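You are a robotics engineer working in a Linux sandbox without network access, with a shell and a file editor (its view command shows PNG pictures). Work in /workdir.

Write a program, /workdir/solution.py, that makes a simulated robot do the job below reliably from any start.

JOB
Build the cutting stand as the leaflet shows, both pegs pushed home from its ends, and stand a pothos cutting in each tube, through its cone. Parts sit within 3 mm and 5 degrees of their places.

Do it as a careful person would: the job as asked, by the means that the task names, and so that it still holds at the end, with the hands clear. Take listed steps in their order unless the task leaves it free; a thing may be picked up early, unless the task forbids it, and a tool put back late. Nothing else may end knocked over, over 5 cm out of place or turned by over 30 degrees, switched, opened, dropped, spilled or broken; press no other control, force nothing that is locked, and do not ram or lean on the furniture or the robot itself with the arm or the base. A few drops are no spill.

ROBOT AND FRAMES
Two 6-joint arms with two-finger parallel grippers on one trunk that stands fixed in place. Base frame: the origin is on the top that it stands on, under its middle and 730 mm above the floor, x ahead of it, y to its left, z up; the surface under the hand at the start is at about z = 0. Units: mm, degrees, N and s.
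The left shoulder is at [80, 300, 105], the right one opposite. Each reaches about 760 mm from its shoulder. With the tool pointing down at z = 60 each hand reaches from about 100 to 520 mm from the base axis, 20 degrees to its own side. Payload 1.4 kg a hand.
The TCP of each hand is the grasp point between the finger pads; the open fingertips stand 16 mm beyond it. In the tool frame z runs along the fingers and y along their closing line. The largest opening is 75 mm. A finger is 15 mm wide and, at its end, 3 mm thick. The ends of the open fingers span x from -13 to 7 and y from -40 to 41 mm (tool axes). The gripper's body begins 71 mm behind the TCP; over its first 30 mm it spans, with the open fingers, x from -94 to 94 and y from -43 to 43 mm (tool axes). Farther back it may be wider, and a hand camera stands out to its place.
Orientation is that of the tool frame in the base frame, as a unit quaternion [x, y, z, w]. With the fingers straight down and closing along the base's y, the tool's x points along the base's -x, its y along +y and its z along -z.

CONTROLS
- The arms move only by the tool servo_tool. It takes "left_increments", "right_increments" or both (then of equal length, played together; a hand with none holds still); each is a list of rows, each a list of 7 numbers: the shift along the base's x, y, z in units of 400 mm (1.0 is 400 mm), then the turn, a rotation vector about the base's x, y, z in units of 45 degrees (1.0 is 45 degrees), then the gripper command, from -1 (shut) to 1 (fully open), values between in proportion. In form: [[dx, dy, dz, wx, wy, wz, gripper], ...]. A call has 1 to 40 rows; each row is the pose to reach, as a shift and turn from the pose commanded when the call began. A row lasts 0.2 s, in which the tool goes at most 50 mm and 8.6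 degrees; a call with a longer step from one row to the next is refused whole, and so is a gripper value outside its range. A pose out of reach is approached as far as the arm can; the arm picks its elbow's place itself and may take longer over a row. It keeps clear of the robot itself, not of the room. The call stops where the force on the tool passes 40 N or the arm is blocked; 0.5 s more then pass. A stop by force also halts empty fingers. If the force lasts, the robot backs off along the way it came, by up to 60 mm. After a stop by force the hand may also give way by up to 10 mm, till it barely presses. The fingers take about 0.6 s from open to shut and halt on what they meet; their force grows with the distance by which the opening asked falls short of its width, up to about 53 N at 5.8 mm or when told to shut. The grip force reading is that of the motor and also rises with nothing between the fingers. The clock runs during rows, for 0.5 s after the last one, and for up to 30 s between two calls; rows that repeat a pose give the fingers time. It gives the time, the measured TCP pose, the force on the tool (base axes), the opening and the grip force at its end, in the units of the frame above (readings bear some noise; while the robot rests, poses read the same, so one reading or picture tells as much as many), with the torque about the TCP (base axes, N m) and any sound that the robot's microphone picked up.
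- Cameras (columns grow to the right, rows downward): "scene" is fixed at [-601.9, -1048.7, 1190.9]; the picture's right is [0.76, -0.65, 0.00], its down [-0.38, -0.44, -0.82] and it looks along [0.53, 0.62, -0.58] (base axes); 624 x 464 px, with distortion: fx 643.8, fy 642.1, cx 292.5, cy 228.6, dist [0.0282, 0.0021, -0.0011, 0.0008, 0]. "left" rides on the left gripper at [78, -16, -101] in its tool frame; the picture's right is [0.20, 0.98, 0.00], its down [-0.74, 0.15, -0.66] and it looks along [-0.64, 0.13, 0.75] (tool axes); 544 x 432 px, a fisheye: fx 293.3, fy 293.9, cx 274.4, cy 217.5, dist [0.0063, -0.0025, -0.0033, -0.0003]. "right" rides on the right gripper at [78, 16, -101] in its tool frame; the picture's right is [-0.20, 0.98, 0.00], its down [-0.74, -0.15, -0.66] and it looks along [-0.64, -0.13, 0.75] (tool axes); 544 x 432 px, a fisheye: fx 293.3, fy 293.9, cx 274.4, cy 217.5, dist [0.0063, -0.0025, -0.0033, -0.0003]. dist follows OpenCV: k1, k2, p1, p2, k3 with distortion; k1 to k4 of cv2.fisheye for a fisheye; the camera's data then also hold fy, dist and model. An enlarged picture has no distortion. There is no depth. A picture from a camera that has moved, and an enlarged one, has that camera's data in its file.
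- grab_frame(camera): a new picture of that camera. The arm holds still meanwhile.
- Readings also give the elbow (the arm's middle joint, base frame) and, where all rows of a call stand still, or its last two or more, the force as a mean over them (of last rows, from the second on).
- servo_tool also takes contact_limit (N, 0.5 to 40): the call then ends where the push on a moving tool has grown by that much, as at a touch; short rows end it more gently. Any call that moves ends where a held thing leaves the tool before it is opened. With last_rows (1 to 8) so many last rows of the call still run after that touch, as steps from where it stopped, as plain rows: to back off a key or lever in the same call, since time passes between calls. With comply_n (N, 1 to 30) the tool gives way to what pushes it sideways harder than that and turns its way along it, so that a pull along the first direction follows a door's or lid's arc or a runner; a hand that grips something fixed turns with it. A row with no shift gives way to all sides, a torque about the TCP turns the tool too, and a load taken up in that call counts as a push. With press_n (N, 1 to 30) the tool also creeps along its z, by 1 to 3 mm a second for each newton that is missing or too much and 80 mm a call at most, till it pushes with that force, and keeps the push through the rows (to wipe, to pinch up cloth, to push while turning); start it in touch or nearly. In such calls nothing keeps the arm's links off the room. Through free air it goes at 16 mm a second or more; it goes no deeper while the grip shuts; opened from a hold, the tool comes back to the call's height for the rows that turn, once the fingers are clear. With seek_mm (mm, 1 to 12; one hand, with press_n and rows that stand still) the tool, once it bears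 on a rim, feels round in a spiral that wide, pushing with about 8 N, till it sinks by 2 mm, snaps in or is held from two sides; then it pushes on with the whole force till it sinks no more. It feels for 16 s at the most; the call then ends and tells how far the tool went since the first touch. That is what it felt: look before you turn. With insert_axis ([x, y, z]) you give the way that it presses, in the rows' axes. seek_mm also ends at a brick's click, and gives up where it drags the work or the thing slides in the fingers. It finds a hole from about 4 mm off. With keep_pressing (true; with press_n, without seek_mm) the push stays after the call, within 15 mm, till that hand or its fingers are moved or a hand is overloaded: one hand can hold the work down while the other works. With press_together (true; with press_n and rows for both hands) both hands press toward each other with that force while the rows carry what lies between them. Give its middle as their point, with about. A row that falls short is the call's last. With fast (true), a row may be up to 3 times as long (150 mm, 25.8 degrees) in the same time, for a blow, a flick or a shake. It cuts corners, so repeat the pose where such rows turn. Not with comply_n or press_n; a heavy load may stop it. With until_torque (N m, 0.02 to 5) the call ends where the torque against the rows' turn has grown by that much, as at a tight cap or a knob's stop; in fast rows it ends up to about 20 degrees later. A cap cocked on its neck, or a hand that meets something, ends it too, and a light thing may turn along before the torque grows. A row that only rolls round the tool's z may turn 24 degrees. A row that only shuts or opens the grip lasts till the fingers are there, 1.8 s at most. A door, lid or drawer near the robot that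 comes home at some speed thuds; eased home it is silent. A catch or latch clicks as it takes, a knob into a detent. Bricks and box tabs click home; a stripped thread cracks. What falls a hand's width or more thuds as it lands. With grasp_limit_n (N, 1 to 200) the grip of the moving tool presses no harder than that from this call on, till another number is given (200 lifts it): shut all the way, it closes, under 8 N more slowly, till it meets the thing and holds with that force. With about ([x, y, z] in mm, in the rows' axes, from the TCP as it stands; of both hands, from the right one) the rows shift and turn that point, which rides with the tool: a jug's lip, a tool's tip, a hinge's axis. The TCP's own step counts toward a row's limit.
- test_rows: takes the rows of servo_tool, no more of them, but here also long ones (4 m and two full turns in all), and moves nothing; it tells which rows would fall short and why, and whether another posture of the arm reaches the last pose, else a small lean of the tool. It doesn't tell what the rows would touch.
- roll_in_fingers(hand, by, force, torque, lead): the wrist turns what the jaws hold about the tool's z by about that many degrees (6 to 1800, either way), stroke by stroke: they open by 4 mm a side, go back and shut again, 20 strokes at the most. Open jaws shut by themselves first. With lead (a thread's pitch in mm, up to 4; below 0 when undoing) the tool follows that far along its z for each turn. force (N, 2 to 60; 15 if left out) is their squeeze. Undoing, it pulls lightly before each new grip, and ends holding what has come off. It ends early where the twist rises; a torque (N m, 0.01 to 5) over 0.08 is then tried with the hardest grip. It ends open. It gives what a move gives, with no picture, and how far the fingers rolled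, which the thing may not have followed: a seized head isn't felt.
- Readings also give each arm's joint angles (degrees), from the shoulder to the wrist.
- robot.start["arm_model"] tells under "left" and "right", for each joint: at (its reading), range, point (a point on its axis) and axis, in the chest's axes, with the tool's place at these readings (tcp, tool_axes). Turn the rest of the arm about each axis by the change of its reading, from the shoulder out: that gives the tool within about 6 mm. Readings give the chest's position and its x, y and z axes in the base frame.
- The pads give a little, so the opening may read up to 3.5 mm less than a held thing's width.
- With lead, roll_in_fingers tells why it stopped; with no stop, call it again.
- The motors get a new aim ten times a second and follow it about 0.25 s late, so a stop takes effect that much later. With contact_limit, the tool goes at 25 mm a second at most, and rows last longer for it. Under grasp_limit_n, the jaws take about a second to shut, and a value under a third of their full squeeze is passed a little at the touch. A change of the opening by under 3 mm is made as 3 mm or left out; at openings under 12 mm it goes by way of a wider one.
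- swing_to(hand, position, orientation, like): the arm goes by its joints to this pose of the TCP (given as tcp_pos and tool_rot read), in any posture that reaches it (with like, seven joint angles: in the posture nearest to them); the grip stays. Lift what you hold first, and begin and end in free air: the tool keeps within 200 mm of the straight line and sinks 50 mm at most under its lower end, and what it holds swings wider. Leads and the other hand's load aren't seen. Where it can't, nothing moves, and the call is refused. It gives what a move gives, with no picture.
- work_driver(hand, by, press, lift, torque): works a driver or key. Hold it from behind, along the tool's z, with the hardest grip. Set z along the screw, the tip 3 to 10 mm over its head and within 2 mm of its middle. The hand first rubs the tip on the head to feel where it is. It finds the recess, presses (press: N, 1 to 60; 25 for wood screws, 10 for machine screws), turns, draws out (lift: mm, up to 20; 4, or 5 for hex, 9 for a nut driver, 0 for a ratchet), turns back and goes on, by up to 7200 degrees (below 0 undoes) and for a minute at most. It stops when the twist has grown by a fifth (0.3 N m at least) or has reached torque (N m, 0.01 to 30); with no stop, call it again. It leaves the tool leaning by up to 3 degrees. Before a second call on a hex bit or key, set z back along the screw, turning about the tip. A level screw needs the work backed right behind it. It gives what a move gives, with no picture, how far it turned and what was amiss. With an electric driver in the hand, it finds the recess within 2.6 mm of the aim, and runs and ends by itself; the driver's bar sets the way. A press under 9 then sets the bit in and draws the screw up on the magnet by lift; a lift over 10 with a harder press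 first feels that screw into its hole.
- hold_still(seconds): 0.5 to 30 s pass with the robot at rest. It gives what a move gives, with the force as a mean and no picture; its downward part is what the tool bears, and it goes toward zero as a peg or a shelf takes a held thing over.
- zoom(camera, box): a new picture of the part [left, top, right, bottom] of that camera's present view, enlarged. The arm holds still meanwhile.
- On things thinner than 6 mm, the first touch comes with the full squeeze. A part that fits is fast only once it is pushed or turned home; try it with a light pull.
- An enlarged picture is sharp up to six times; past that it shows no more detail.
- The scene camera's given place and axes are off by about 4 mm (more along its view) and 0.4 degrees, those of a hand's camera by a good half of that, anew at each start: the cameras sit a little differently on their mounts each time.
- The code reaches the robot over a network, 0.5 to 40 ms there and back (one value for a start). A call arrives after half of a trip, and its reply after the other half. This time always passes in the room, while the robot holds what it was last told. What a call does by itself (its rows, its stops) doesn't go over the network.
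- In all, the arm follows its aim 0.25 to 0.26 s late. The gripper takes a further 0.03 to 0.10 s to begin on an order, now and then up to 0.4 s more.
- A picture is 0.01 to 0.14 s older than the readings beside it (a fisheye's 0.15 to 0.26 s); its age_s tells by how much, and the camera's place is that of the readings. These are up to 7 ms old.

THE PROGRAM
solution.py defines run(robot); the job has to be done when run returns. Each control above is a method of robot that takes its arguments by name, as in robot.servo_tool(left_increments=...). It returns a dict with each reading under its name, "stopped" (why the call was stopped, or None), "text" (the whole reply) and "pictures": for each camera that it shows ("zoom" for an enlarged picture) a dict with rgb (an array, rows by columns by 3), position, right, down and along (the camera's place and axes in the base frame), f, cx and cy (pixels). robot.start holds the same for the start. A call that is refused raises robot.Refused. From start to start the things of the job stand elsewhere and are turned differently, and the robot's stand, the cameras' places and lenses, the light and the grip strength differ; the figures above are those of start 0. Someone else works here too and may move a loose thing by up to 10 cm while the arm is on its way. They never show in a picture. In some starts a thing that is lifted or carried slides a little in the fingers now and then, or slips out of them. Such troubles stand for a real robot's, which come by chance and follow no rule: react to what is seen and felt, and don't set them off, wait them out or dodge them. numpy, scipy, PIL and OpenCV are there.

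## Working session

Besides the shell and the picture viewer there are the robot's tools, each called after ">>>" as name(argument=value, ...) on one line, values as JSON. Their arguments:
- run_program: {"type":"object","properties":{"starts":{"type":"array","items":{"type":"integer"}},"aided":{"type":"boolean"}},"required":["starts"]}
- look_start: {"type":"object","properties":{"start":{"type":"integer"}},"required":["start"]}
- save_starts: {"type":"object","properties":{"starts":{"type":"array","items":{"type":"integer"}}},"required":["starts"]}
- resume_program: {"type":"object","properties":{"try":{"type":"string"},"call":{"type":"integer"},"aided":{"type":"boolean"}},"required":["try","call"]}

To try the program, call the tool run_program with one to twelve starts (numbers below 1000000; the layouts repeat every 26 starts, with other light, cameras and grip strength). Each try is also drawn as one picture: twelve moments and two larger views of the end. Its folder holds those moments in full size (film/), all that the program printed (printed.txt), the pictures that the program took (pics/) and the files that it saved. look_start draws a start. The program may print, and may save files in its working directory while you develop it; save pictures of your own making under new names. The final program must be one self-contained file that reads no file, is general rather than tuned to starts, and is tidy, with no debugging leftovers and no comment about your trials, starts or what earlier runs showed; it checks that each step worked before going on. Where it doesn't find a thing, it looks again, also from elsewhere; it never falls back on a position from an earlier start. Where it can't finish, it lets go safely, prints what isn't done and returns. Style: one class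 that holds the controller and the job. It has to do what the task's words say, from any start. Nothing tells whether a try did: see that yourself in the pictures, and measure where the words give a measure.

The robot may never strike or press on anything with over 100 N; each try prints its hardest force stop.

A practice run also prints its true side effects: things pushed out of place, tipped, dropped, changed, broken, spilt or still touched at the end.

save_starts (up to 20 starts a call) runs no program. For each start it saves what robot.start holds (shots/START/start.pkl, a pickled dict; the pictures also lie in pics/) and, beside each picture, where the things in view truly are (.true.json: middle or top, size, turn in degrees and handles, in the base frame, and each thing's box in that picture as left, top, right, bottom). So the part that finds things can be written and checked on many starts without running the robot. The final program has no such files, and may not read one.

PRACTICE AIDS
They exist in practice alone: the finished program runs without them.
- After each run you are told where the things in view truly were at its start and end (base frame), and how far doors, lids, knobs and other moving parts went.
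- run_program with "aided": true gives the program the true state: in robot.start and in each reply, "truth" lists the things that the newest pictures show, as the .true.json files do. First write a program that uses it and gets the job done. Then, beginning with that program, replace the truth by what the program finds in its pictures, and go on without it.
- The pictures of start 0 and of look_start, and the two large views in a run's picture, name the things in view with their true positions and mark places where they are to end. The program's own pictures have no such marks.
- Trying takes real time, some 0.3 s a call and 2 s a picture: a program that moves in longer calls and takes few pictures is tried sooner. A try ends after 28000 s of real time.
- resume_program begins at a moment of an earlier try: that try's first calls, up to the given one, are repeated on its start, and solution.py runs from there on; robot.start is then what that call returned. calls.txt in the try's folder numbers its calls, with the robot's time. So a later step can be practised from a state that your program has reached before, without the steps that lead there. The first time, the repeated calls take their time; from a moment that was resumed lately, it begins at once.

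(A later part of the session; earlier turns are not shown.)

```bash
cd /workdir && sed -n 1,520p core.py
```

```text
"""Builds the cutting stand of the leaflet and stands a pothos cutting in each tube.

Lengths are in mm, angles in degrees, poses are 4 x 4 matrices in the base frame.
"""
from types import SimpleNamespace as Record

import cv2
import numpy as np
from scipy.spatial import ConvexHull
from scipy.spatial.transform import Rotation

# ---------------------------------------------------------------- poses


def shift(x=0.0, y=0.0, z=0.0):
    x, y, z = np.broadcast_arrays(x, y, z)
    T = np.tile(np.eye(4), x.shape + (1, 1))
    T[..., 0, 3], T[..., 1, 3], T[..., 2, 3] = x, y, z
    return T


def turn(axis, angle):
    a = np.radians(angle)
    i, j = {'x': (1, 2), 'y': (2, 0), 'z': (0, 1)}[axis]
    T = np.tile(np.eye(4), np.shape(a) + (1, 1))
    T[..., i, i] = T[..., j, j] = np.cos(a)
    T[..., j, i] = np.sin(a)
    T[..., i, j] = -np.sin(a)
    return T


def flat(x, y, yaw=0.0):
    return shift(x, y) @ turn('z', yaw)


def yaw_of(T):
    return np.degrees(np.arctan2(T[..., 1, 0], T[..., 0, 0]))


def inverse(T):
    out = T.copy()
    out[..., :3, :3] = np.swapaxes(T[..., :3, :3], -1, -2)
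    out[..., :3, 3:] = -out[..., :3, :3] @ T[..., :3, 3:]
    return out


def apply(T, points):
    points = np.asarray(points, float)
    if points.ndim == 1:
        return T[..., :3, :3] @ points + T[..., :3, 3]
    return points @ np.swapaxes(T[..., :3, :3], -1, -2) + T[..., None, :3, 3]


def twist(d):
    """The pose for a shift and a rotation vector."""
    d = np.asarray(d, float)
    T = shift(d[..., 0], d[..., 1], d[..., 2])
    T[..., :3, :3] = Rotation.from_rotvec(np.radians(d[..., 3:])).as_matrix()
    return T


def untwist(T):
    return np.concatenate([T[..., :3, 3], np.degrees(Rotation.from_matrix(T[..., :3, :3]).as_rotvec())], -1)


def axes(x, y, z, origin=(0, 0, 0)):
    u, _, v = np.linalg.svd(np.array([x, y, z], float).T)
    T = shift(*origin)
    T[:3, :3] = u @ v
    return T


def norm(v):
    return np.linalg.norm(v, axis=-1)


def unit(v):
    return v / np.maximum(norm(v), 1e-9)[..., None]


def grid(*ranges):
    return np.stack(np.meshgrid(*ranges, indexing='ij'), -1).reshape(-1, len(ranges))


def span(limit, step):
    return np.arange(-int(limit / step), int(limit / step) + 1) * float(step)


# ---------------------------------------------------------------- solids


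def box(centre, size, rounding=0.0):
    """A box whose upright edges may be rounded, as far as a cylinder."""
    return Record(T=shift(*centre), half=np.array(size, float) / 2, rounding=rounding)


def drum(z0, z1, radius):
    return box((0, 0, (z0 + z1) / 2), (2 * radius, 2 * radius, z1 - z0), radius)


def rod(a, b, radius):
    a, b = np.array(a, float), np.array(b, float)
    z = unit(b - a)
    x = unit(np.cross(z, np.eye(3)[np.argmin(abs(z))]))
    return moved([drum(0, norm(b - a), radius)], axes(x, np.cross(z, x), z, a))[0]


def moved(solids, T, grow=0.0):
    return [Record(T=T @ s.T, half=s.half + grow, rounding=max(s.rounding + grow, 0) if s.rounding else 0) for s in solids]


def corners(solids):
    return np.vstack([apply(s.T, grid((-1, 1), (-1, 1), (-1, 1)) * s.half) for s in solids])


def distance(solid, points):
    p = abs((points - solid.T[:3, 3]) @ solid.T[:3, :3]) - solid.half
    x, y, z = p[:, 0] + solid.rounding, p[:, 1] + solid.rounding, p[:, 2]
    side = np.hypot(np.maximum(x, 0), np.maximum(y, 0)) + np.minimum(np.maximum(x, y), 0) - solid.rounding
    return np.hypot(np.maximum(side, 0), np.maximum(z, 0)) + np.minimum(np.maximum(side, z), 0)


def balls(solids, step, margin=0.0):
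    """Spheres (x, y, z, radius) that fill solids."""
    out = []
    for s in solids:
        r = min(s.half.min(), step)
        p = grid(*[np.linspace(r - h, h - r, int(np.ceil(2 * (h - r) / (1.5 * step) - 1e-6)) + 1) for h in s.half])
        if s.rounding > r:
            core = np.clip(p[:, :2], s.rounding - s.half[:2], s.half[:2] - s.rounding)
            p[:, :2] = core + unit(p[:, :2] - core) * np.minimum(norm(p[:, :2] - core), s.rounding - r)[:, None]
        out.append(np.c_[apply(s.T, p), np.full(len(p), r + margin)])
    return np.vstack(out)


def free_share(eye, points, solids):
    """The share of the way from the eye to each point that lies before the first solid."""
    out = np.ones(len(points))
    for s in solids:
        e = (eye - s.T[:3, 3]) @ s.T[:3, :3]
        d = (points - eye) @ s.T[:3, :3] + 1e-9
        a, b = (-s.half - e) / d, (s.half - e) / d
        near, far = np.minimum(a, b).max(1), np.maximum(a, b).min(1)
        if s.rounding >= s.half[:2].max():
            dd, de = (d[:, :2] ** 2).sum(1), d[:, :2] @ e[:2]
            root = np.sqrt(np.maximum(de ** 2 - dd * (e[:2] @ e[:2] - s.rounding ** 2), 0))
            near, far = np.maximum(near, (-de - root) / dd), np.minimum(far, (root - de) / dd)
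        out = np.where((near < far) & (far > 0), np.minimum(out, near), out)
    return out


def hidden(eye, points, solids):
    return free_share(eye, points, solids) < 1


# ---------------------------------------------------------------- the arms

SIDE = {'left': 1, 'right': -1}
OTHER = {'left': 'right', 'right': 'left'}
LOW = np.array([-148, -88, 2, -88, -88, -118.0])
HIGH = np.array([148, 118, 175, 88, 88, 118.0])
FULL_OPENING = 75.0
FINGER = np.array([(16, -8), (8, -15), (-6, -29), (-20, -44), (-32, -59), (-48, -95), (-60, -95)], float)
LINKS = [
    [drum(-105, 0, 42), box((15, 0, 0), (80, 76, 76))],
    [drum(55, 230, 36), box((-15, 0, 255), (125, 96, 130))],
    [box((-52, 0, 125), (70, 56, 190)), box((-60, 0, 245), (66, 72, 66))],
    [box((-66, 0, 74), (72, 66, 70)), box((0, 0, 30), (64, 64, 30))],
]
POLE = [drum(0, 45, 54), rod((0, 0, 40), (-8, 0, 110), 36), rod((0, 0, 90), (-130, 0, 800), 26)]

WALL = [box((200, 0, 400), (400, 3000, 800))]
# Where things may stand that have not been found: low ones anywhere, tall ones at the back.
LOW_THINGS = [box((400, 0, 55), (1200, 2400, 110))]
TALL_THINGS = [box((600, 0, 115), (360, 2400, 230))] + moved([box((150, 0, 150), (300, 2400, 300))], shift(x=425) @ turn('y', 30))

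# What calibration finds for an arm: joint zeros, the camera on its mount, the foot, sag per N m, play.
ZEROS, MOUNT, FOOT, SAG, PLAY = slice(0, 6), slice(6, 12), slice(12, 18), slice(18, 22), 22
ERROR_MEAN = np.r_[np.zeros(18), 0.065, 0.1, 0.45, 1.25, 0.14]
ERROR_SPREAD = np.r_[1, 1, 1, 1.5, 1.5, 4, 2.5, 2.5, 2.5, 0.25, 0.25, 0.25, 0.7, 0.7, 0.7, 0.6, 0.6, 1e-3, 0.03, 0.08, 0.15, 0.4, 0.03]

# The joints stick within about this many degrees of their aim; a fading shake of the aim centres them on it.
FRICTION = np.array([0.5, 0.75, 0.85, 0.75, 0.6, 0.5])
SHAKE = FRICTION * (1, -1, 1, -1, 1, 1)
FADING, GENTLE = np.r_[np.linspace(3, 0.8, 16), 0], np.r_[np.full(10, 1.5), 1.2, 0.8, 0]
# Degrees that each joint gives way per N m.
GIVE = np.array([0.72, 0.78, 0.82, 6.2, 7.0, 5.7])


def frames(foot, a):
    """The frames of the turret, upper arm, forearm, wrist and tool for joint angles a."""
    turret = foot @ shift(z=105) @ turn('z', a[..., 0])
    upper = turret @ shift(x=20) @ turn('y', a[..., 1])
    fore = upper @ shift(z=264) @ turn('y', a[..., 2])
    wrist = fore @ shift(-60, 0, 245) @ turn('y', a[..., 3])
    tool = wrist @ shift(z=74) @ turn('x', a[..., 4]) @ turn('z', a[..., 5]) @ shift(44, 0, 166.3)
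    return turret, upper, fore, wrist, tool


def joints_for(foot, T):
    """The joint angles for tool poses; not a number beyond reach."""
    T = inverse(foot) @ T
    w = apply(T, (-44, 0, -166.3))
    yaw = np.degrees(np.arctan2(w[..., 1], w[..., 0]))
    M = turn('z', -yaw) @ T
    pitch = np.arctan2(M[..., 0, 2], M[..., 2, 2]) % (2 * np.pi)
    out, up = norm(w[..., :2]) - 20 - 74 * np.sin(pitch), w[..., 2] - 105 - 74 * np.cos(pitch)
    fore = np.hypot(245, 60)
    cosine = (out ** 2 + up ** 2 - 264 ** 2 - fore ** 2) / (2 * 264 * fore)
    bend = np.arccos(np.where(abs(cosine) <= 1, cosine, np.nan))
    shoulder = np.arctan2(out, up) - np.arctan2(fore * np.sin(bend), 264 + fore * np.cos(bend))
    elbow = bend + np.arctan2(60, 245)
    return np.degrees(np.stack([np.radians(yaw), shoulder, elbow, pitch - shoulder - elbow,
                                -np.arcsin(np.clip(M[..., 1, 2], -1, 1)), np.arctan2(M[..., 1, 0], M[..., 1, 1])], -1))


def in_short_steps(chain):
    """The postures after the first of a chain, with so many between them that a row can take each step."""
    poses = frames(np.eye(4), chain)[-1]
    steps = untwist(inverse(poses[:-1]) @ poses[1:])
    counts = np.max([norm(steps[:, :3]) / 47, norm(steps[:, 3:]) / 8.2, abs(np.diff(chain, axis=0)).max(1) / 12], 0).astype(int) + 1
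    return np.vstack([np.linspace(a, b, n + 1)[1:] for a, b, n in zip(chain, chain[1:], counts)])


def gravity_torques(a, payload=0.0):
    """N m on the shoulder, the elbow and the two wrist joints."""
    _, upper, fore, wrist, tool = frames(np.eye(4), a)
    masses = [(1.24, apply(upper, (0, 0, 132))), (0.85, apply(fore, (-30, 0, 122))), (0.46, apply(wrist, (-50, 0, 64))),
              (0.55, apply(tool, (-40, 0, -90))), (payload, tool[..., :3, 3])]
    hinges = [(f[..., :3, 3], f[..., :3, 1]) for f in (upper, fore, wrist)] + [(apply(wrist, (0, 0, 74)), wrist[..., :3, 0])]
    return np.stack([sum(0.00981 * m * ((c - p)[..., 0] * axis[..., 1] - (c - p)[..., 1] * axis[..., 0]) for m, c in masses[j:])
                     for j, (p, axis) in enumerate(hinges)], -1)


def joint_errors(errors, a, payload=0.0):
    """How far the links stand from what the motors read, without the play."""
    out = np.zeros(np.shape(a)) + errors[ZEROS]
    out[..., 1:5] += errors[SAG] * gravity_torques(a, payload)
    return out


def finger_thickness(z):
    return 3 + 0.35 * (16 - z)


def hand_solids(hand, opening, camera=True):
    out = [box((-43, 0, -73), (104, 88, 26)), moved([drum(-197, -85, 30)], shift(x=-44))[0], box((-85, 0, -98), (22, 34, 26))]
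    for side in (-1, 1):
        out.append(box((-43, side * (opening / 2 + 14), -60), (104, 30, 24)))
        for (z0, _), (z1, back) in zip(FINGER[:-2], FINGER[1:-1]):
            t = finger_thickness(z1)
            out.append(box(((back + 7) / 2, side * (opening + t) / 2, (z0 + z1) / 2), (7 - back, t, z0 - z1)))
    if camera:
        out += [box((83, -17 * SIDE[hand], -107), (30, 30, 30)), rod((-20, 0, -120), (80, -16 * SIDE[hand], -108), 7)]
    return out


def hand_balls(hand, opening):
    solids = hand_solids(hand, opening)
    out = [balls(solids[:3] + solids[-2:], 16, 4), balls([solids[3], solids[9]], 13, 2)]
    for z in (16, 10, 3, -5, -14, -24, -35, -47):
        back = np.interp(-z, -FINGER[:, 0], FINGER[:, 1])
        x = np.linspace(back, 7, int((7 - back) / 14) + 2)
        y = opening / 2 + finger_thickness(z)
        out.append(grid(x, (-y, -opening / 2, opening / 2, y), (z,), (0,)))
    return np.vstack(out)


def parked(hand):
    return np.array([70 * SIDE[hand], -8, 62, 75, 0, 0.0])


LINK_BALLS = [balls(link, 36, 9) for link in LINKS]

# ---------------------------------------------------------------- shapes
# A shape has sharp edges (points with tangents), round walls (a pose, and z0, r0, z1, r1 along its axis) and solids.


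def line(a, b, trim=0.8):
    a, b = np.array(a, float), np.array(b, float)
    s = np.arange(trim, norm(b - a) - trim + 1e-6, 0.7)
    return np.c_[a + s[:, None] * unit(b - a), np.tile(unit(b - a), (len(s), 1))]


def loop(points, trim=0.8):
    return np.vstack([line(a, b, trim) for a, b in zip(points, points[1:] + points[:1])])


def rectangle(x, y, z, length, width, trim=0.8):
    return loop([(x + i * length / 2, y + j * width / 2, z) for i, j in ((-1, -1), (1, -1), (1, 1), (-1, 1))], trim)


def circle(x, y, z, radius):
    t = np.linspace(0, 2 * np.pi, int(9 * radius), endpoint=False)
    return np.c_[x + radius * np.cos(t), y + radius * np.sin(t), z + 0 * t, -np.sin(t), np.cos(t), 0 * t]


def cuboid(solid, trim=1.5):
    """The twelve edges of a box."""
    out = []
    for k, along in enumerate(np.eye(3)):
        for p in grid(*[(0,) if j == k else (-1, 1) for j in range(3)]):
            out.append(line(apply(solid.T, (p - along) * solid.half), apply(solid.T, (p + along) * solid.half), trim))
    return np.vstack(out)


def shape(edges, solids, walls=(), level=None, tint=None, yaws=(0,), clear=False):
    """Level, tint and yaws tell how to find it from above: the height of its outline and its contrast to the table."""
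    return Record(edges=np.vstack(edges), solids=solids, walls=[(np.eye(4), wall) for wall in walls],
                  level=level, tint=tint, yaws=yaws, opaque=[] if clear else solids)


def moved_edges(edges, T):
    return np.c_[apply(T, edges[:, :3]), edges[:, 3:] @ T[:3, :3].T]


def joined(members):
    """One shape of several, each with its pose."""
    out = shape([moved_edges(form.edges, T) for form, T in members], [s for form, T in members for s in moved(form.solids, T)], yaws=CROSSWISE)
    out.walls = [(T @ W, wall) for form, T in members for W, wall in form.walls]
    out.opaque = [s for form, T in members for s in moved(form.opaque, T)]
    return out


def upright_shape():
    body, top, foot = box((0, 0, 46), (13.7, 53.5, 61.7)), box((0, 0, 94.5), (13.7, 29.3, 36.6)), box((0, 0, 8), (13.7, 29.3, 15.6))
    edges = np.vstack([cuboid(body), cuboid(top), cuboid(foot)])
    seam = (abs(abs(edges[:, 2] - 46) - 31) < 1.5) & (abs(edges[:, 1]) < 17) & (abs(edges[:, 5]) < 0.5)
    holes = [loop([(x, -5.6, 92.3), (x, 5.6, 92.3), (x, 5.6, 103.4), (x, -5.6, 103.4)]) for x in (-6.85, 6.85)]
    return shape([edges[~seam]] + holes, [body, top, foot], level=113, tint=WALNUT, yaws=np.arange(0, 180, 10))


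def cone_shape():
    edges = [circle(0, 0, z, radius) for z, radius in ((0.2, 9.7), (12, 15.6), (21, 22), (29.5, 22), (30, 19))]
    solids = [drum(21.1, 29.5, 21.7), drum(16.5, 21.1, 18.7), drum(12.1, 16.5, 15.6), drum(4, 12.1, 11), drum(0, 4, 9.6)]
    return shape(edges, solids, [(0, 9.7, 5, 11.4), (5, 11.4, 12, 11.4), (12, 15.6, 21, 22), (21, 22, 28.5, 22)], level=30, tint=WHITE)


def block_shape(size, tint, yaws, trim=4):
    solid = box((0, 0, size[2] / 2), size)
    return shape([cuboid(solid, trim)], [solid], level=size[2], tint=tint, yaws=yaws)


MORTISES = (-172, 172)
HOLES = (-108, -36, 36, 108)
SLOT_Y = -35
WALNUT, PINE, WHITE, GREEN = (0, 0.5, 0), (0.25, 0.6, 0), (0.6, 0, 0), (0, 0, 0.4)
CROSSWISE = np.arange(-150, -29, 3)
PEG = [box((-13.7, 0, 8.5), (18.4, 15.45, 16.3)), box((9.1, 0, 5.1), (27.2, 9.85, 8.4))]
LEAFLET = moved([box((0, 0, 150), (420, 2, 300))], shift(z=5) @ turn('x', -30))
STEM = 160
LEAF = shift(0, 17, 182) @ turn('x', -40)
CUTTING_OUTLINE = np.vstack([(0, 0, 0), (0, 0, STEM), apply(LEAF, [
    (0, 0, 0), (16, 0, 4), (23, 0, 18), (18, 0, 36), (0, 0, 62), (-18, 0, 36), (-23, 0, 18), (-16, 0, 4), (0, 0, 0)])])

SHAPES = {
    'board': shape([rectangle(0, 0, 24, 399.9, 96, 5), rectangle(0, SLOT_Y, 24, 70.8, 5.7)]
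                   + [rectangle(x, 0, 24, 14.55, 30.55) for x in MORTISES] + [circle(x, 0, 24, 15.6) for x in HOLES],
                   [box((0, 0, 12), (400, 96, 24))], level=24, tint=WALNUT, yaws=np.arange(-130, -49, 1.5)),
    'rail': shape([rectangle(0, 0, z, 399.9, 53.85, 5) for z in (15, 0.1)]
                  + [rectangle(x, 0, 15, 14.95, 30.95) for x in MORTISES] + [circle(x, 0, 15, 15.9) for x in HOLES],
                  [box((0, 0, 7.5), (400, 54, 15))], level=15, tint=WALNUT, yaws=np.arange(-180, 0, 1.5)),
    'upright': upright_shape(),
    'peg': shape([cuboid(s, 2) for s in PEG], PEG, level=9.3, tint=PINE, yaws=np.arange(0, 360, 10)),
    'plate': block_shape((69.6, 4.5, 32), PINE, CROSSWISE, 1.5),
    'tube': shape([circle(0, 0, z, radius) for z, radius in ((105, 15.05), (105, 12.7), (101.8, 15.05), (5, 12), (0.8, 13.6))],
                  [drum(0, 105, 15)], [(5, 15, 100, 15)], level=105, clear=True),
    'cone': cone_shape(),
    'cutting': shape([circle(0, 0, 0, 2.7)], [drum(0, STEM, 2.7), rod((0, 0, STEM), LEAF[:3, 3], 2.5)]
                     + moved([box((0, 0, 22), (44, 8, 40)), box((0, 0, 50), (20, 8, 20))], LEAF), [(0, 2.7, STEM, 2.7)]),
    'rack': block_shape((210, 64, 24), PINE, CROSSWISE),
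    'block': block_shape((232, 52, 46), PINE, CROSSWISE),
    'carton': block_shape((122, 58, 186), GREEN, np.arange(-125, -54, 3)),
    'leaflet': shape([cuboid(LEAFLET[0])], LEAFLET + [box((0, 76, 1), (420, 152, 2)), box((0, 110, 65), (420, 76, 130))],
                     level=5, tint=WHITE, yaws=np.arange(-114, -65, 1.5)),
}

# ---------------------------------------------------------------- the job


def part(anchors, yaws, leans, depths, width, opening, symmetry=1, lift=25, force=200, thin=False, roll=0, upright=90):
    """A family of grips on a part, as tool poses in its frame. An anchor (x, z, cost) is the point between the pads.

    Lift is how far the part is raised when taken. A thin part is taken so that both corners of the pads cover it.
    A lean of more than upright costs more, as the hand's camera then sees little of the seat.
    """
    anchor, yaw, lean, depth = grid(np.arange(len(anchors)), yaws, leans, depths).T
    x, z, cost = np.array(anchors, float)[anchor.astype(int)].T
    cost = cost + depth / 8 + np.maximum(abs(lean) - upright, 0) / 15
    if thin:
        slant = np.radians(90 - abs(lean))
        depth = 16 + 7 * abs(np.tan(slant)) - (16 - depth) / np.cos(slant)
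    grips = shift(x, 0, z) @ turn('y', roll) @ turn('z', yaw) @ turn('y', 180 - lean) @ shift(z=-depth)
    return Record(grips=grips, cost=cost, width=width, opening=opening, force=force,
                  symmetry=turn('z', np.arange(0, 360, 360 / symmetry)), lift=lift)


ALONG_STEM = (-135, -120, -105, -90, -75, -60, 45, 60, 75, 90, 105, 120, 135)
# The first family of each kind is the usual one; the others serve in tight spots and for parts that have fallen over.
GRIPS = {
    'upright': [part([(0, 66, 0), (0, 84, 0.4), (0, 100, 1)], (90,), np.arange(-80, 81, 10), (0,), 14, 36, 2, lift=35),
                part([(0, 62, 0)], (0,), np.arange(-130, 131, 5), (10.5, 12.5, 15), 54, 75, 2)],
    'rail': [part([(0, 8, 0), (-35, 8, 1), (35, 8, 1), (-70, 8, 3), (70, 8, 3)], (0,), np.arange(-60, 61, 6), (6, 9, 12), 54, 75, 2)],
    'peg': [part([(-14, 9, 0), (-14, 12, 1)], (0, 180), np.arange(-70, 71, 7), (7, 9.5, 12), 16, 32),
            part([(-14, 9, 0.5)], (0, 180), np.arange(-180, 180, 9), (9.5, 12, 15), 16, 25),
            part([(0, 5, 1)], (90, 270), np.arange(-180, 180, 9), (9, 12, 15, 18), 46, 58),
            part([(6, 5, 1), (14, 5, 1.5)], (0, 180), np.arange(-70, 71, 7), (12, 14, 17), 10, 20)],
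    'plate': [part([(0, 25, 0), (0, 28, 0.8)], (90,), np.arange(20, 65, 2), (4, 7, 10), 70, 75, lift=28),
              part([(0, 22, 1)], (90, 270), np.arange(-135, 136, 5), (8, 14, 16, 18), 70, 75, lift=28)],
    'tube': [part([(0, 98, 0)], (0,), np.arange(-70, 81, 10), (1, 5), 30, 52, 24, force=25, upright=35),
             part([(0, 96, 0.5), (0, 70, 1)], (0,), np.arange(-130, 131, 10), (2, 7), 30, 42, 24, force=25)],
    'cone': [part([(0, 26, 0)], (0,), np.arange(-70, 81, 10), (0, 6), 44, 64, 24, force=25, upright=35),
             part([(0, 25, 1)], (0,), np.r_[-180:180:10, 46, 53, 56], (3, 10, 14), 44, 54, 24, force=25)],
    'cutting': [part([(0, 142, 0), (0, 130, 0.6)], np.arange(0, 360, 15), ALONG_STEM, (4, 8, 11, 13.5), 6, 22, lift=30, thin=True),
                part([(0, z, 1 + abs(z - 130) / 50) for z in range(15, 160, 20)], np.arange(0, 360, 15), ALONG_STEM,
                     (9, 13.5), 6, 15, lift=30, thin=True)],
}
# One finger behind a peg's head and the other behind its tenon squeeze the peg home.
SQUEEZE = part([(-14, 9.5, 0), (-14, 11, 0.5), (-14, 12.5, 1)], (90, 270), np.arange(-42, 43, 6), (16,), 32, 70, roll=-6)


def entry(depth, push, slides=(), tilt=(0, 0), last=0, lookout=(0, 0, 0), foot=((0, 0, 0),), frame=np.eye(4), leeway=(2.5, 5), speed=20):
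    """How a part goes into its seat: how deep, with what push, and how far short of it the hand lets go.

    A tight fit is begun tilted, so that one corner dips in, and slides over the rim through points (x, y, push along x, push along y).
    The z of the frame is the way out. From the lookout, beside the way in, the hand measures both; the foot goes in first.
    It counts as seated where the pictures show its foot within the leeway, along the way and across it.
    """
    return Record(depth=depth, push=push, slides=np.array(slides, float), tilt=np.array(tilt, float), last=last,
                  lookout=shift(*lookout), foot=np.array(foot, float), frame=frame, leeway=leeway, speed=speed)


ENTRIES = {
    'upright': entry(15, 2.5, [(-2.5, -3.5, 0, 0), (2, -3.5, 2, 0), (0, -3.5, -0.8, 0), (0, -3.5, 0, 0), (0, 2, 0, 1.5)], (3, 3.5)),
    'rail': entry(36, 4.5, [(-2.5, -3.5, 0, 0), (6, -3.5, 2, 0), (-6, -3.5, -2, 0), (0, -3.5, 0, 0), (0, 5, 0, 2)], (0, -3.5),
                  foot=[(x, 0, 0) for x in MORTISES], leeway=(2.5, 6)),
    'peg': entry(27, 1.2, [(-2, 0, 0, 0), (2, 0, 2, 0), (0, 0, -0.8, 0)], (5, 0), 16, (0, 0, 10), [(22, 0, 4)],
                 axes((0, 1, 0), (0, 0, -1), (-1, 0, 0), (22, 0, 4)), (6, 5)),
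    'plate': entry(10, 2, [(-4, -3.5, 0, 0), (4, -3.5, 1.5, 0), (0.5, -3.5, 0.3, 0), (0.5, 3.5, 0.3, 1)], (5, 2.5),
                   lookout=(0, -22, 5), frame=turn('z', 90), speed=9),
    'tube': entry(83, 1.2, leeway=(3, 6)),
    'cone': entry(12, 1, leeway=(3, 5)),
    'cutting': entry(118, 0.2, last=2, foot=[(0, 0, 0), (0, 0, 92)], leeway=(12, 16)),
}
HOVER, FAIR_COST, DETOUR, MOST_MOVES = 48, 11, 2, 6
# Ways of the open hand from a grip: their shares back along the fingers, upward and along the pads, their length and cost.
RETREATS = [(1, 0, 0, HOVER, 0), (1, 1, 0, HOVER, 0.1), (0, 1, 0, HOVER, 0.2), (1, 0, 0, 28, 2), (1, 1, 0, 28, 2), (0, 1, 0, 28, 2),
            (1, 0, -5, 40, 3), (1, 0, 5, 40, 3)]
WEIGHTS = {'rail': 0.18, 'upright': 0.04, 'plate': 0.09, 'tube': 0.05, 'cone': 0.025}
ANY_YAW = turn('z', np.arange(0, 360, 15))
# How parts can lie when they have fallen over, those first that are the soonest put right.
TUMBLES = {
    'upright': [turn('y', 90), turn('x', 90)],
    'peg': [turn('x', 90), turn('x', -90), turn('y', -90), turn('x', 180)],
    'plate': [turn('x', -90)],
    'tube': [turn('y', 90)],
    'cone': [turn('y', 60), turn('y', 90), turn('x', 180)],
}
# The hand cannot always turn a part all the way. Let go of in one of these poses, it topples into the rest of that number.
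TOPPLES = {'peg': [(turn('x', 24), 0), (turn('x', -24), 0), (turn('x', 114), 1), (turn('x', -114), 2)], 'cone': [(turn('y', 108), 2)]}


def on_origin(kind, R):
    points = apply(R, SHAPES[kind].edges[:, :3])
    return shift(*-(points.min(0) + points.max(0) * (1, 1, 0)) * (0.5, 0.5, 1)) @ R


def rests(kind):
    """The poses in which a thing can rest on the origin, the proper one first."""
    return [np.eye(4)] + [on_origin(kind, R) for R in TUMBLES.get(kind, ())]


def toppled(kind, T):
    """Where a thing comes to rest that is let go of at T."""
    for R, rank in TOPPLES.get(kind, ()):
        if np.allclose(R[2, :3], T[2, :3]):
            return T @ inverse(on_origin(kind, R)) @ rests(kind)[rank]
    return T


def lying(T):
    """How a cutting is set down: it keeps its roll and lies as low as it can."""
    roll = np.degrees(np.arctan2(T[2, 1], -T[2, 0]))
    poses = turn('y', np.arange(45, 135)) @ turn('z', roll) @ shift(z=-STEM / 2)
    heights = apply(poses, CUTTING_OUTLINE)[..., 2]
    i = (-heights.min(1)).argmin()
    return shift(z=5 - heights[i].min()) @ poses[i]


# The leaflet's steps, with the seats in the frame of the base board.
STEPS = {
    'upright': [shift(x, 0, 9) for x in MORTISES],
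    'rail': [shift(z=86)],
    'peg': [turn('z', yaw) @ shift(-174.5, 0, 101) for yaw in (0, 180)],
    'plate': [shift(0, SLOT_Y, 14)],
    'tube': [shift(x, 0, 18) for x in HOLES],
    'cone': [shift(x, 0, 111) for x in HOLES],
    'cutting': [shift(x, 0, 23) for x in HOLES],
}

# What stands on the table: how many, and the least score and share of edges that tell one.
INVENTORY = {'board': (1, 0.3, 0.55), 'leaflet': (1, 0.25, 0.5), 'block': (1, 0.45, 0.35), 'carton': (1, 0.2, 0.45), 'rail': (1, 0.35, 0.6),
             'rack': (1, 0.28, 0.4), 'cone': (4, 0.55, 0.4), 'peg': (2, 0.45, 0.4), 'tube': (4, 0.25, 0.5), 'cutting': (4, 0, 0.5),
             'upright': (2, 0.25, 0.5), 'plate': (1, 0.25, 0.5)}
SOUGHT = list(INVENTORY)[1:-2]
WARMTHS = {'upright': 0.12, 'rail': 0.12, 'peg': 0.22, 'plate': 0.3}
IN_RACK = [('upright', shift(-75, 0, 7)), ('upright', shift(-15, 0, 7)), ('plate', shift(60, 0, 12))]
IN_BLOCK = [shift(x, 0, 5) for x in (-90, -30, 30, 90)]

# ---------------------------------------------------------------- pictures

WIDE = (110, 10, 440, 290)
# How far a fit may stray from the expected pose, as a shift and a turn.
STANDING, LOOSE, FALLEN = (5, 5, 1, 0.5, 0.5, 5), (5, 5, 1.2, 2, 2, 1.5), (6, 6, 6, 10, 10, 10)
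SLIDING, SWIVELLING, SEATED = (2, 0.6, 2, 0.7, 2.5, 0.7), (2, 0.6, 2, 0.7, 2.5, 4), (1.5, 1.5, 1.5, 1.5, 1.5, 1.5)


def camera_pose(picture):
    return axes(picture['right'], picture['down'], picture['along'], picture['position'])
```

```bash
cd /workdir && sed -n 520,945p core.py
```

```text
def lens_pixels(lens, X):
    """Where points of a camera's frame fall in its plain picture."""
    k = lens['dist']
    if lens['model'] == 'fisheye':
        angle = np.arctan2(norm(X[..., :2]), X[..., 2])
        xy = unit(X[..., :2]) * (angle * (1 + k[0] * angle ** 2 + k[1] * angle ** 4))[..., None]
    else:
        xy = X[..., :2] / np.maximum(X[..., 2:], 1)
        xy = xy * (1 + k[0] * (xy ** 2).sum(-1, keepdims=True))
    return xy * lens['f'] + (lens['cx'], lens['cy'])


def make_view(picture, C, blockers, doubt):
    image = cv2.GaussianBlur(picture['rgb'].astype(np.uint16) * 64, (0, 0), 0.8)
    return Record(image=image, f=picture['f'], C=C, centre=np.array([picture['cx'], picture['cy']]),
                  size=np.array(image.shape[1::-1]), blockers=blockers, doubt=picture['f'] * np.radians(doubt))


def tones(view):
    """How light, how warm and how green each pixel is."""
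    r, g, b = cv2.split(cv2.log(view.image.astype(np.float32) / 64 + 10))
    return cv2.merge([(r + g + b) / 3, r - b, g - np.maximum(r, b)])


def pixels(view, X):
    return X[..., :2] / np.maximum(X[..., 2:], 1e-2) * view.f + view.centre


def sample(image, uv):
    u = uv.reshape(len(uv), -1, 2).astype(np.float32)
    out = cv2.remap(image, u, None, cv2.INTER_LINEAR, borderMode=cv2.BORDER_REPLICATE)
    return out.reshape(uv.shape[:-1] + image.shape[2:])


def shows(view, points, blockers):
    uv = pixels(view, apply(inverse(view.C), points))
    return (uv > 0).all(1) & (uv < view.size).all(1) & ~hidden(view.C[:3, 3], points, view.blockers + blockers)


def outline(form, eye):
    """A shape's edges with the sides of its round walls, for an eye in the shape's frame."""
    out = [form.edges]
    for W, (z0, r0, z1, r1) in form.walls:
        x, y, z = apply(inverse(W), eye)
        cosine = (r0 + (r1 - r0) * (z - z0) / (z1 - z0)) / max(np.hypot(x, y), 1e-6)
        if abs(cosine) < 0.95:
            for a in np.arctan2(y, x) + np.arccos(cosine) * np.array([-1, 1]):
                out.append(moved_edges(line((r0 * np.cos(a), r0 * np.sin(a), z0), (r1 * np.cos(a), r1 * np.sin(a), z1)), W))
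    return np.vstack(out)


def visible_edges(view, form, T, blockers=(), gap=5):
    """Points on the visible edges, their pixels and normals, and how a move of the shape shifts them."""
    M = inverse(view.C) @ T
    edges = outline(form, inverse(M)[:3, 3])
    X = apply(M, edges[:, :3])
    uv = pixels(view, X)
    tangent = pixels(view, X + 0.1 * edges[:, 3:] @ M[:3, :3].T) - uv
    inside = (X[:, 2] > 15) & (uv > 4).all(1) & (uv < view.size - 5).all(1)
    count = np.floor(np.cumsum(7 * norm(tangent) * inside) / gap)
    i = np.flatnonzero(inside & (np.diff(count, prepend=-1) > 0))
    i = i[~hidden(view.C[:3, 3], apply(T, edges[i, :3]), moved(form.opaque, T, -0.2) + list(blockers) + view.blockers)]
    points, X, normal = edges[i, :3], X[i], unit(tangent[i])[:, ::-1] * (1, -1)
    slope = view.f / X[:, 2:] * np.c_[normal, -(normal * X[:, :2]).sum(1) / X[:, 2]] @ M[:3, :3]
    return points, uv[i], normal, np.c_[slope, np.radians(np.cross(points, slope))]


def nearest_edges(view, uv, normal, reach):
    """How far along each normal the picture has an edge, and how clear it is."""
    steps = np.arange(-reach - 2, reach + 3)
    along = normal[:, ::-1] * (1, -1)
    colour = sample(view.image, uv[:, None, None] + steps[:, None, None] * normal[:, None, None]
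                    + np.array([-2, 0, 2])[:, None] * along[:, None, None]).mean(2) / 64
    slope = (colour[:, 2:] - colour[:, :-2]) / 2
    strength = np.sqrt(slope.mean(2) ** 2 + 2 * (slope[..., 0] - slope[..., 2]) ** 2) / (colour.mean((1, 2))[:, None] + 12)
    a, b, c = strength[:, :-2], strength[:, 1:-1], strength[:, 2:]
    steps = steps[2:-2]
    merit = np.where((b >= a) & (b > c) & (b > 0.012), np.minimum(b, 0.06) ** 0.5 * np.exp(-(steps / (0.8 * reach)) ** 2), 0)
    best = np.arange(len(uv)), merit.argmax(1)
    a, b, c = a[best], b[best], c[best]
    return steps[best[1]] + 0.5 * (a - c) / np.minimum(a - 2 * b + c, -1e-9), np.where(merit[best] > 0, np.minimum(b / 0.03, 1), 0)


def best_nudge(view, form, T, blockers):
    """The shift of a picture, within the doubt about its camera's aim, at which it suits a shape best."""
    nudges = grid(span(3, 0.4), span(3, 0.4))
    u, v = np.degrees(nudges * view.doubt / view.f).T
    poses = view.C @ turn('y', u) @ turn('x', -v) @ inverse(view.C) @ T
    return nudges[(match(view, form, T, poses, 3, blockers) - 0.006 * norm(nudges) ** 2).argmax()] * view.doubt


def fit(views, form, T, expected, spread, blockers=(), reaches=(9, 6, 4, 3, 2, 2)):
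    """Moves a shape from T until its edges lie on those of the pictures; spread holds it near the expected pose.

    Of several pictures, each may be nudged by as much as its camera's aim is in doubt.
    """
    result, doubts = Record(T=T, share=0.0, count=0, information=np.zeros((6, 6))), [view.doubt * (len(views) > 1) for view in views]
    nudges = np.array([best_nudge(view, form, T, blockers) if doubt else (0, 0) for view, doubt in zip(views, doubts)])
    spread = np.r_[spread, np.repeat(doubts, 2) + 0.001]
    for reach in reaches:
        rows = []
        for view, nudge, own in zip(views, nudges, np.eye(len(views))):
            _, uv, normal, J = visible_edges(view, form, T, blockers)
            if len(uv):
                rows.append(np.c_[J, np.kron(own, normal), np.transpose(nearest_edges(view, uv + nudge, normal, reach))])
        if not rows:
            return result
        rows = np.vstack(rows)
        J, offset, clear = rows[:, :-2], rows[:, -2], rows[:, -1]
        strayed, step = np.r_[untwist(inverse(expected) @ T), nudges.ravel()], np.zeros(len(spread))
        prior = np.diag(max(1, len(rows) / len(views) / 12) / spread ** 2)
        for scale in (0.6, 0.36, 0.24, 0.18):
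            weight = clear / (1 + ((offset - J @ step) / max(scale * reach, 0.4)) ** 2) ** 2
            information = J.T @ (J * weight[:, None])
            step = np.linalg.solve(information + prior, J.T @ (weight * offset) - prior @ strayed)
        T, nudges = T @ twist(step[:6]), nudges + step[6:].reshape(-1, 2)
    good = (abs(offset - J @ step) < 1) & (clear > 0)
    return Record(T=T, share=good.mean(), count=int(good.sum()), information=information[:6, :6])


def edge_maps(view, tolerance):
    """For each of eight directions, how well an edge of that direction shows near each pixel."""
    light, warmth, _ = cv2.split(cv2.GaussianBlur(tones(view), (0, 0), 0.7))
    channels = [light, 2 * warmth]
    slopes = [(cv2.Sobel(c, -1, 1, 0) / 8, cv2.Sobel(c, -1, 0, 1) / 8) for c in channels]
    size = 2 * int(tolerance / 2) + 1
    maps = []
    for a in np.arange(8) * np.pi / 8:
        c, s = float(np.cos(a)), float(np.sin(a))
        m = cv2.magnitude(*[x * c + y * s for x, y in slopes]) - 1.5 * cv2.magnitude(*[y * c - x * s for x, y in slopes])
        m = cv2.GaussianBlur(cv2.dilate(np.clip((m - 0.005) / 0.03, 0, 1), np.ones((size, size))), (0, 0), tolerance / 2)
        maps.append(m - 0.7 * cv2.blur(m, (8 * size + 1, 8 * size + 1)))
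    return np.array(maps)


def match(view, form, T, poses, tolerance, blockers=()):
    """How well the edges of a shape, as seen at T, suit the picture at each of the poses."""
    points, _, normal, _ = visible_edges(view, form, T, blockers)
    if not len(points):
        return np.zeros(len(poses))
    pick = slice(None, None, len(points) // 120 + 1)
    direction = np.round(np.arctan2(normal[pick, 1], normal[pick, 0]) / np.pi * 8).astype(int) % 8
    uv = np.round(pixels(view, apply(inverse(view.C) @ poses, points[pick]))).astype(int)
    inside = (uv >= 0).all(2) & (uv < view.size).all(2)
    uv = np.clip(uv, 0, view.size - 1)
    return (edge_maps(view, tolerance)[direction, uv[..., 1], uv[..., 0]] * inside).mean(1)


def best_fit(views, form, expected, poses, scores, spread, blockers=()):
    """Fits a shape from the expected pose and from the best few others, one of which has to suit clearly better to be taken."""
    best, scores = fit(views, form, expected, expected, spread, blockers), scores.copy()
    marks, bar = corners(form.solids)[::3], best.share + 0.06
    scores[norm(apply(poses, marks) - apply(best.T, marks)).max(1) < 2] = -9
    for _ in range(3):
        if best.share > 0.85:
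            break
        T = poses[scores.argmax()]
        found = fit(views, form, T, T @ twist(untwist(inverse(T) @ expected).clip(np.negative(spread), spread)), spread, blockers)
        if found.share > bar:
            best, bar = found, found.share
        scores[norm(apply(poses, marks) - apply(T, marks)).max(1) < 4] = -9
    return best


def locate(views, form, T, doubt, spread, blockers=()):
    """Finds a shape that may be shifted and turned on its level by about doubt mm."""
    body = corners(moved(form.solids, T))
    middle = flat(*(body.min(0) + body.max(0))[:2] / 2, yaw_of(T))
    reach, step = norm(body[:, :2] - middle[:2, 3]).max(), max(doubt / 7, 0.5)
    limit = min(np.degrees(doubt / reach), 12, spread[5] ** 2) * (len(form.yaws) > 1 or abs(T[2, 2]) < 0.9)
    turns = span(limit, np.degrees(1.5 * step / reach))
    poses = middle @ flat(*grid(span(doubt, step), span(doubt, step), turns).T) @ inverse(middle) @ T
    scores = sum((match(v, form, T, poses, max(3, step * v.f / norm(v.C[:3, 3] - T[:3, 3])), blockers) for v in views), np.zeros(len(poses)))
    return best_fit(views, form, T, poses, scores, spread, blockers)


def locate_along(views, form, T, way, blockers):
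    """Finds a shape that is at T or may have stopped short of it by up to the way."""
    poses = shift(*np.outer(way, np.linspace(0, 1, int(norm(way) / 1.5) + 2))) @ T
    return best_fit(views, form, T, poses, sum(match(v, form, T, poses, 4, blockers) for v in views), SEATED, blockers)


def locate_held(view, form, tool, grip, doubt, spread, blockers):
    """Finds a shape that may have slid and turned between the fingers by about doubt mm; gives its pose in the tool frame."""
    pads = turn('y', np.degrees(np.arctan2(grip[0, 2], grip[2, 2])))
    held, T, step = joined([(form, inverse(pads) @ grip)]), tool @ pads, doubt / 7
    x, z, angle = grid(span(doubt, step), span(doubt, step), span(doubt, step * 1.4)).T
    poses = T @ shift(x, 0, z) @ turn('y', angle)
    found = best_fit([view], held, T, poses, match(view, held, T, poses, max(3, step * view.f / 150), blockers), spread, blockers)
    found.T = inverse(tool) @ found.T @ inverse(pads) @ grip
    found.share *= min(found.count / 40, 1)
    return found


def warmth(views, form, T, blockers):
    """How warm the colour is where the views would show a shape."""
    points = apply(T, balls(form.solids, 5)[:, :3])
    values = np.concatenate([sample(tones(v), pixels(v, apply(inverse(v.C), points)))[shows(v, points, blockers), 1] for v in views])
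    return np.median(values) if len(values) else 0.0


# ---------------------------------------------------------------- maps
# A map shows a level plane from above, put together from many views; rows run along x, columns along y.

TABLE = (np.array([0, -960]), np.array([800, 880]))
CELL = 2.0


def onto_plane(view, image, z, region):
    scale = image.shape[1] / view.size[0]
    centre = (view.centre + 0.5) * scale - 0.5
    M = inverse(view.C) @ shift(*region[0], z)
    H = np.array([[view.f * scale, 0, centre[0]], [0, view.f * scale, centre[1]], [0, 0, 1]]) @ (M[:3, [1, 0, 3]] * (CELL, CELL, 1))
    size = ((region[1] - region[0]) / CELL).astype(int)
    return cv2.warpPerspective(image, H, (size[1], size[0]), flags=cv2.INTER_LINEAR | cv2.WARP_INVERSE_MAP)


def coarse_rays(view):
    """The lines of sight through every eighth pixel, and the shape of their picture."""
    rows, columns = view.size[::-1] // 8
    uv = (grid(np.arange(rows), np.arange(columns))[:, ::-1] + 0.5) * view.size[0] / columns
    return unit(np.c_[(uv - view.centre) / view.f, np.ones(len(uv))] @ view.C[:3, :3].T), (rows, columns)


def trust(view, z, blockers):
    """A small picture of how well each part of a view shows the plane."""
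    eye, (rays, size) = view.C[:3, 3], coarse_rays(view)
    steep = np.maximum(-rays[:, 2], 1e-3)
    length = (eye[2] - z) / steep
    weight = steep / (1 + (length / view.f / 1.2) ** 3) * (steep > 0.2) * ~hidden(eye, eye + rays * length[:, None], view.blockers + blockers)
    return cv2.erode(weight.reshape(size).astype(np.float32), np.ones((3, 3)), borderType=cv2.BORDER_CONSTANT, borderValue=0)


def overhead(views, z, region, blockers):
    """The mean tones on a plane, its edges as vectors of twice their angle, and how well it was seen."""
    total, weights = 0, 1e-4
    for view in views:
        weight = onto_plane(view, trust(view, z, blockers), z, region)
        tone = onto_plane(view, tones(view), z, region)
        gx, gy = (cv2.Sobel(tone[..., :2], -1, *order) / 8 for order in ((0, 1), (1, 0)))
        xx, yy, xy = (product[..., 0] + product[..., 1] for product in (gx * gx, gy * gy, gx * gy))
        power = xx + yy + 0.025 ** 2
        total = total + weight[..., None] * cv2.merge([*cv2.split(tone), (xx - yy) / power, 2 * xy / power])
        weights = weights + weight
    total /= weights[..., None]
    total[weights < 2e-3, :3] = np.median(total[weights >= 2e-3, :3], 0) if (weights >= 2e-3).any() else 0
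    return total


def from_above(form, rest):
    """A shape that has fallen over, reduced to its outline at half its height."""
    solids, offsets = moved(form.solids, rest), span(120, 1)
    level = apply(rest, form.edges[:, :3])[:, 2].max() / 2
    inside = np.min([distance(s, grid(offsets, offsets, (level,))) for s in solids], 0).reshape(len(offsets), -1) < 0.5
    contour = max(cv2.findContours(inside.T.astype(np.uint8), cv2.RETR_EXTERNAL, cv2.CHAIN_APPROX_NONE)[0], key=len)
    points = cv2.approxPolyDP(contour, 1.2, True)[:, 0] + offsets[0]
    return shape([loop([(*p, level) for p in points], 0)], solids, level=level, tint=form.tint, yaws=np.arange(0, 360, 8))


def spot(views, form, region, count, blockers, base=0.0):
    """The likeliest poses of a shape that stands at the height base, each with its score."""
    chart = overhead(views, base + form.level, region, blockers)
    reach = norm(corners(form.solids)[:, :2]).max()
    step = CELL * (2 if reach > 60 else 1)
    chart = cv2.resize(chart, None, fx=CELL / step, fy=CELL / step, interpolation=cv2.INTER_AREA)
    offsets = span(reach + 14, step)
    cells = grid(offsets, offsets, (form.level - 1,))
    rim = form.edges[(abs(form.edges[:, 2] - form.level) < 1.5) & (abs(form.edges[:, 5]) < 0.1)]
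    scores, yaws = np.zeros(chart.shape[:2], np.float32), np.zeros(chart.shape[:2])
    for yaw in form.yaws:
        index = np.round((apply(turn('z', yaw), rim[:, :3])[:, :2] - offsets[0]) / step).astype(int)
        kernel = np.zeros((len(offsets),) * 2, complex)
        np.add.at(kernel, tuple(index.T), -np.exp(2j * np.radians(yaw)) * (rim[:, 3] + 1j * rim[:, 4]) ** 2 / len(rim))
        score = cv2.filter2D(chart[..., 3], -1, kernel.real) + cv2.filter2D(chart[..., 4], -1, kernel.imag)
        if form.tint:
            depth = np.min([distance(s, cells) for s in moved(form.solids, turn('z', yaw))], 0).reshape(kernel.shape)
            inner, outer = depth < 0, (depth > 3) & (depth < 14)
            contrast = cv2.filter2D(chart[..., :3] @ np.float32(form.tint), -1, inner / inner.sum() - outer / outer.sum())
            score = (score + 0.1) * np.clip(contrast / np.dot(form.tint, form.tint), 0, 1.2)
        yaws[score > scores] = yaw
        scores = np.maximum(scores, score)
    places = grid(*[np.arange(n) for n in scores.shape]) * step + region[0] + (step - CELL) / 2
    scores, found = scores.ravel(), []
    for _ in range(count):
        i = scores.argmax()
        found.append((flat(*places[i], yaws.flat[i]) @ shift(z=base), scores[i]))
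        scores[norm(places - places[i]) < min(1.5 * reach, 50)] = 0
    return found


# ---------------------------------------------------------------- cuttings

# Marks on a cutting that look green, with their weights; those below zero lie just beside it.
CUTTING_MARKS = np.vstack([
    grid((0,), (0,), np.linspace(2, STEM, 16), (1,)), [(0, 8, 171, 1), (0, 0, -5, -1), (0, 0, -10, -0.5), (0, -3, 174, -0.5)],
    np.c_[apply(LEAF, grid((-14, 0, 14), (0,), (8, 17, 26, 35))), np.full(12, 0.5)],
    np.c_[apply(LEAF, [(0, 0, 52)]), 1]])


def green_maps(views, blockers, printed):
    """For each view, how green its pixels are and how far they see. Printed things, and the room beyond the table, have green of their own."""
    out = []
    for view in views:
        eye, (rays, size) = view.C[:3, 3], coarse_rays(view)
        depth = 1000 * free_share(eye, eye + 1000 * rays, view.blockers + blockers)
        if printed is not None:
            depth[hidden(eye, eye + 1000 * rays, printed) | (eye[2] + 1000 * rays[:, 2] > 0)] = 0
        depth = cv2.resize(cv2.erode(depth.reshape(size).astype(np.float32), np.ones((3, 3))), tuple(view.size), interpolation=cv2.INTER_NEAREST)
        out.append(cv2.merge([np.clip(10 * tones(view)[..., 2] - 0.4, 0, 1) * (depth > 0), depth]))
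    return out


def softened(chart, blur, grow=3):
    return cv2.merge([cv2.GaussianBlur(cv2.dilate(chart[..., 0], np.ones((grow, grow))), (0, 0), blur), chart[..., 1]])


def green_marks(views, maps, poses):
    """For each mark of a cutting at each of the poses: how much green the views show there, and how many of them see it."""
    points, green, count = apply(poses, CUTTING_MARKS[:, :3]), 0, 0
    for view, chart in zip(views, maps):
        X = apply(inverse(view.C), points)
        found = cv2.remap(chart, pixels(view, X).astype(np.float32), None, cv2.INTER_LINEAR)
        seen = found[..., 1] > norm(X)
        green, count = green + found[..., 0] * seen, count + seen
    return green, count


def greenness(views, maps, poses):
    """How well a cutting at each of the poses suits the views."""
    green, count = green_marks(views, maps, poses)
    return (green + 0.1) / (count + 0.3) @ CUTTING_MARKS[:, 3] / CUTTING_MARKS[:, 3].clip(0).sum()


def green_share(views, maps, T):
    """The share of a cutting's marks in sight that look green; less if few are in sight."""
    green, count = green_marks(views, [softened(m, 0.3) for m in maps], T[None])
    weight = CUTTING_MARKS[:, 3].clip(0)
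    return float(green[0] @ weight / max(count[0] @ weight, 4))


def fit_cutting(views, maps, T, pivot, spread, rng, lying=False):
    """Shifts a cutting and turns it about a pivot, by about the spread, to where it suits the views best."""
    doubt = max(spread[:3])
    mean, scatter, cutting = np.zeros(6), np.diag(np.array(spread, float)) ** 2, inverse(pivot) @ T
    for blur in (doubt, doubt / 2, 1.0):
        soft = [softened(m, blur * v.f / norm(v.C[:3, 3] - T[:3, 3]), 1) for v, m in zip(views, maps)]
        for _ in range(7):
            steps = rng.multivariate_normal(mean, scatter, 300)
            poses = pivot @ twist(steps) @ cutting
            lowest = apply(poses, CUTTING_OUTLINE)[..., 2].min(1)
            scores = greenness(views, soft, poses) - 0.002 * norm(steps / spread) ** 2 * (not lying)
            best = steps[np.argsort(scores + lying * (0.01 * lowest.clip(max=0) - 0.001 * lowest.clip(0, 25)))[-30:]]
            mean, scatter = best.mean(0), 0.4 * scatter + 0.8 * np.cov(best.T)
    T = pivot @ twist(mean) @ cutting
    return T, greenness(views, [softened(m, 0.3) for m in maps], T[None])[0]


def fit_lying_cutting(views, maps, T, doubt, rng):
    T, score = fit_cutting(views, maps, T, T @ shift(z=STEM / 2), doubt * np.array([1, 1, 1, 0.6, 0.6, 3]), rng, True)
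    return shift(z=max(2.7 - apply(T, CUTTING_OUTLINE[:2])[:, 2].min(), 0)) @ T, score


def fit_standing_cutting(views, maps, seat, rng):
    """Finds a cutting that leans in its cone, or has stopped short on its way in."""
    n, neck = 6000, shift(z=92)
    lean = twist(np.c_[rng.normal(0, 3, (n, 2)), rng.exponential(60, n) * (rng.random(n) < 0.3), rng.normal(0, 5, (n, 2)), np.zeros(n)])
    poses = seat @ neck @ lean @ turn('z', rng.uniform(0, 360, n)) @ inverse(neck)
    order = np.argsort(-greenness(views, [softened(m, 5) for m in maps], poses))[:3]
    return max((fit_cutting(views, maps, T, T @ neck, np.array([3, 3, 6, 3, 3, 15]), rng) for T in poses[order]), key=lambda result: result[1])


def stem_guesses(view, chart):
    """Poses for a cutting along each thin green line of a view."""
    size = int(11 * view.f / (1.3 * view.C[2, 3])) | 1
    mask = (chart[..., 0] > 0.5).astype(np.uint8)
    leaves = cv2.dilate(cv2.morphologyEx(mask, cv2.MORPH_OPEN, np.ones((size, size))), np.ones((size, size)))
    lines = cv2.HoughLinesP(mask & ~leaves, 1, np.pi / 360, 4 * size, minLineLength=5 * size, maxLineGap=2 * size)
    kept, heights = [], grid((3, 12, 25, 45, 60, 80, 100), (3, 12, 24, 40, 55))
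    for ends in sorted([] if lines is None else lines.reshape(-1, 2, 2), key=lambda e: -norm(e[1] - e[0])):
        if all(abs(np.linalg.det([unit(k[1] - k[0]), ends.mean(0) - k[0]])) > size for k in kept):
            kept.append(ends)
    out = []
    for ends in kept + [k[::-1] for k in kept]:
        rays = np.c_[(ends - view.centre) / view.f, (1, 1)] @ view.C[:3, :3].T
        points = view.C[:3, 3] + rays * ((heights - view.C[2, 3]) / rays[:, 2])[..., None]
        way = unit(points[:, 1] - points[:, 0])
        along = turn('z', np.degrees(np.arctan2(way[:, 1], way[:, 0]))) @ turn('y', np.degrees(np.arccos(way[:, 2])))
        poses = np.vstack([shift(*points[:, 0].T) @ along, shift(*points[:, 1].T) @ along @ shift(z=-STEM)])
        poses = (poses[:, None] @ turn('z', np.arange(0, 360, 30))).reshape(-1, 4, 4)
        out.append(poses[apply(poses, CUTTING_OUTLINE)[..., 2].min(1) > -12])
    return out


def spot_cuttings(views, maps, region, count, standing, rng):
    """The likeliest poses of cuttings that lie about or have one of the standing poses, each with its score."""
    soft = [softened(m, 2) for m in maps]
    guesses = standing + [poses for v, m in zip(views, maps) for poses in stem_guesses(v, m)]
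    guesses = [poses[greenness(views, soft, poses).argmax()] for poses in guesses]
    guesses = np.array([T for T in guesses if ((T[:2, 3] > region[0] - 80) & (T[:2, 3] < region[1] + 80)).all()])
    found = []
    for _ in range(count if len(guesses) else 0):
        order = np.argsort(-greenness(views, soft, guesses))[:3]
        found.append(max((fit_lying_cutting(views, maps, guesses[i], 4, rng) for i in order), key=lambda result: result[1]))
        for view, *charts in zip(views, maps, soft):
            erase_cutting(view, charts, found[-1][0])
    return found


def erase_cutting(view, charts, T):
    """Takes the green of a cutting that is accounted for out of a view's maps."""
    X = apply(inverse(view.C) @ T, CUTTING_OUTLINE)
    if (X[:, 2] > 30).all():
        uv, mask = pixels(view, X).astype(np.int32), np.zeros(view.size[::-1], np.uint8)
        cv2.fillPoly(mask, [uv[2:]], 1)
        cv2.polylines(mask, [uv], False, 1, int(11 * view.f / X[:, 2].mean()) + 1)
        for chart in charts:
            chart[..., 0] *= 1 - mask


class Builder:
    def __init__(self, robot):
        self.robot = robot
        self.reply = robot.start
        self.rng = np.random.default_rng(0)
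```

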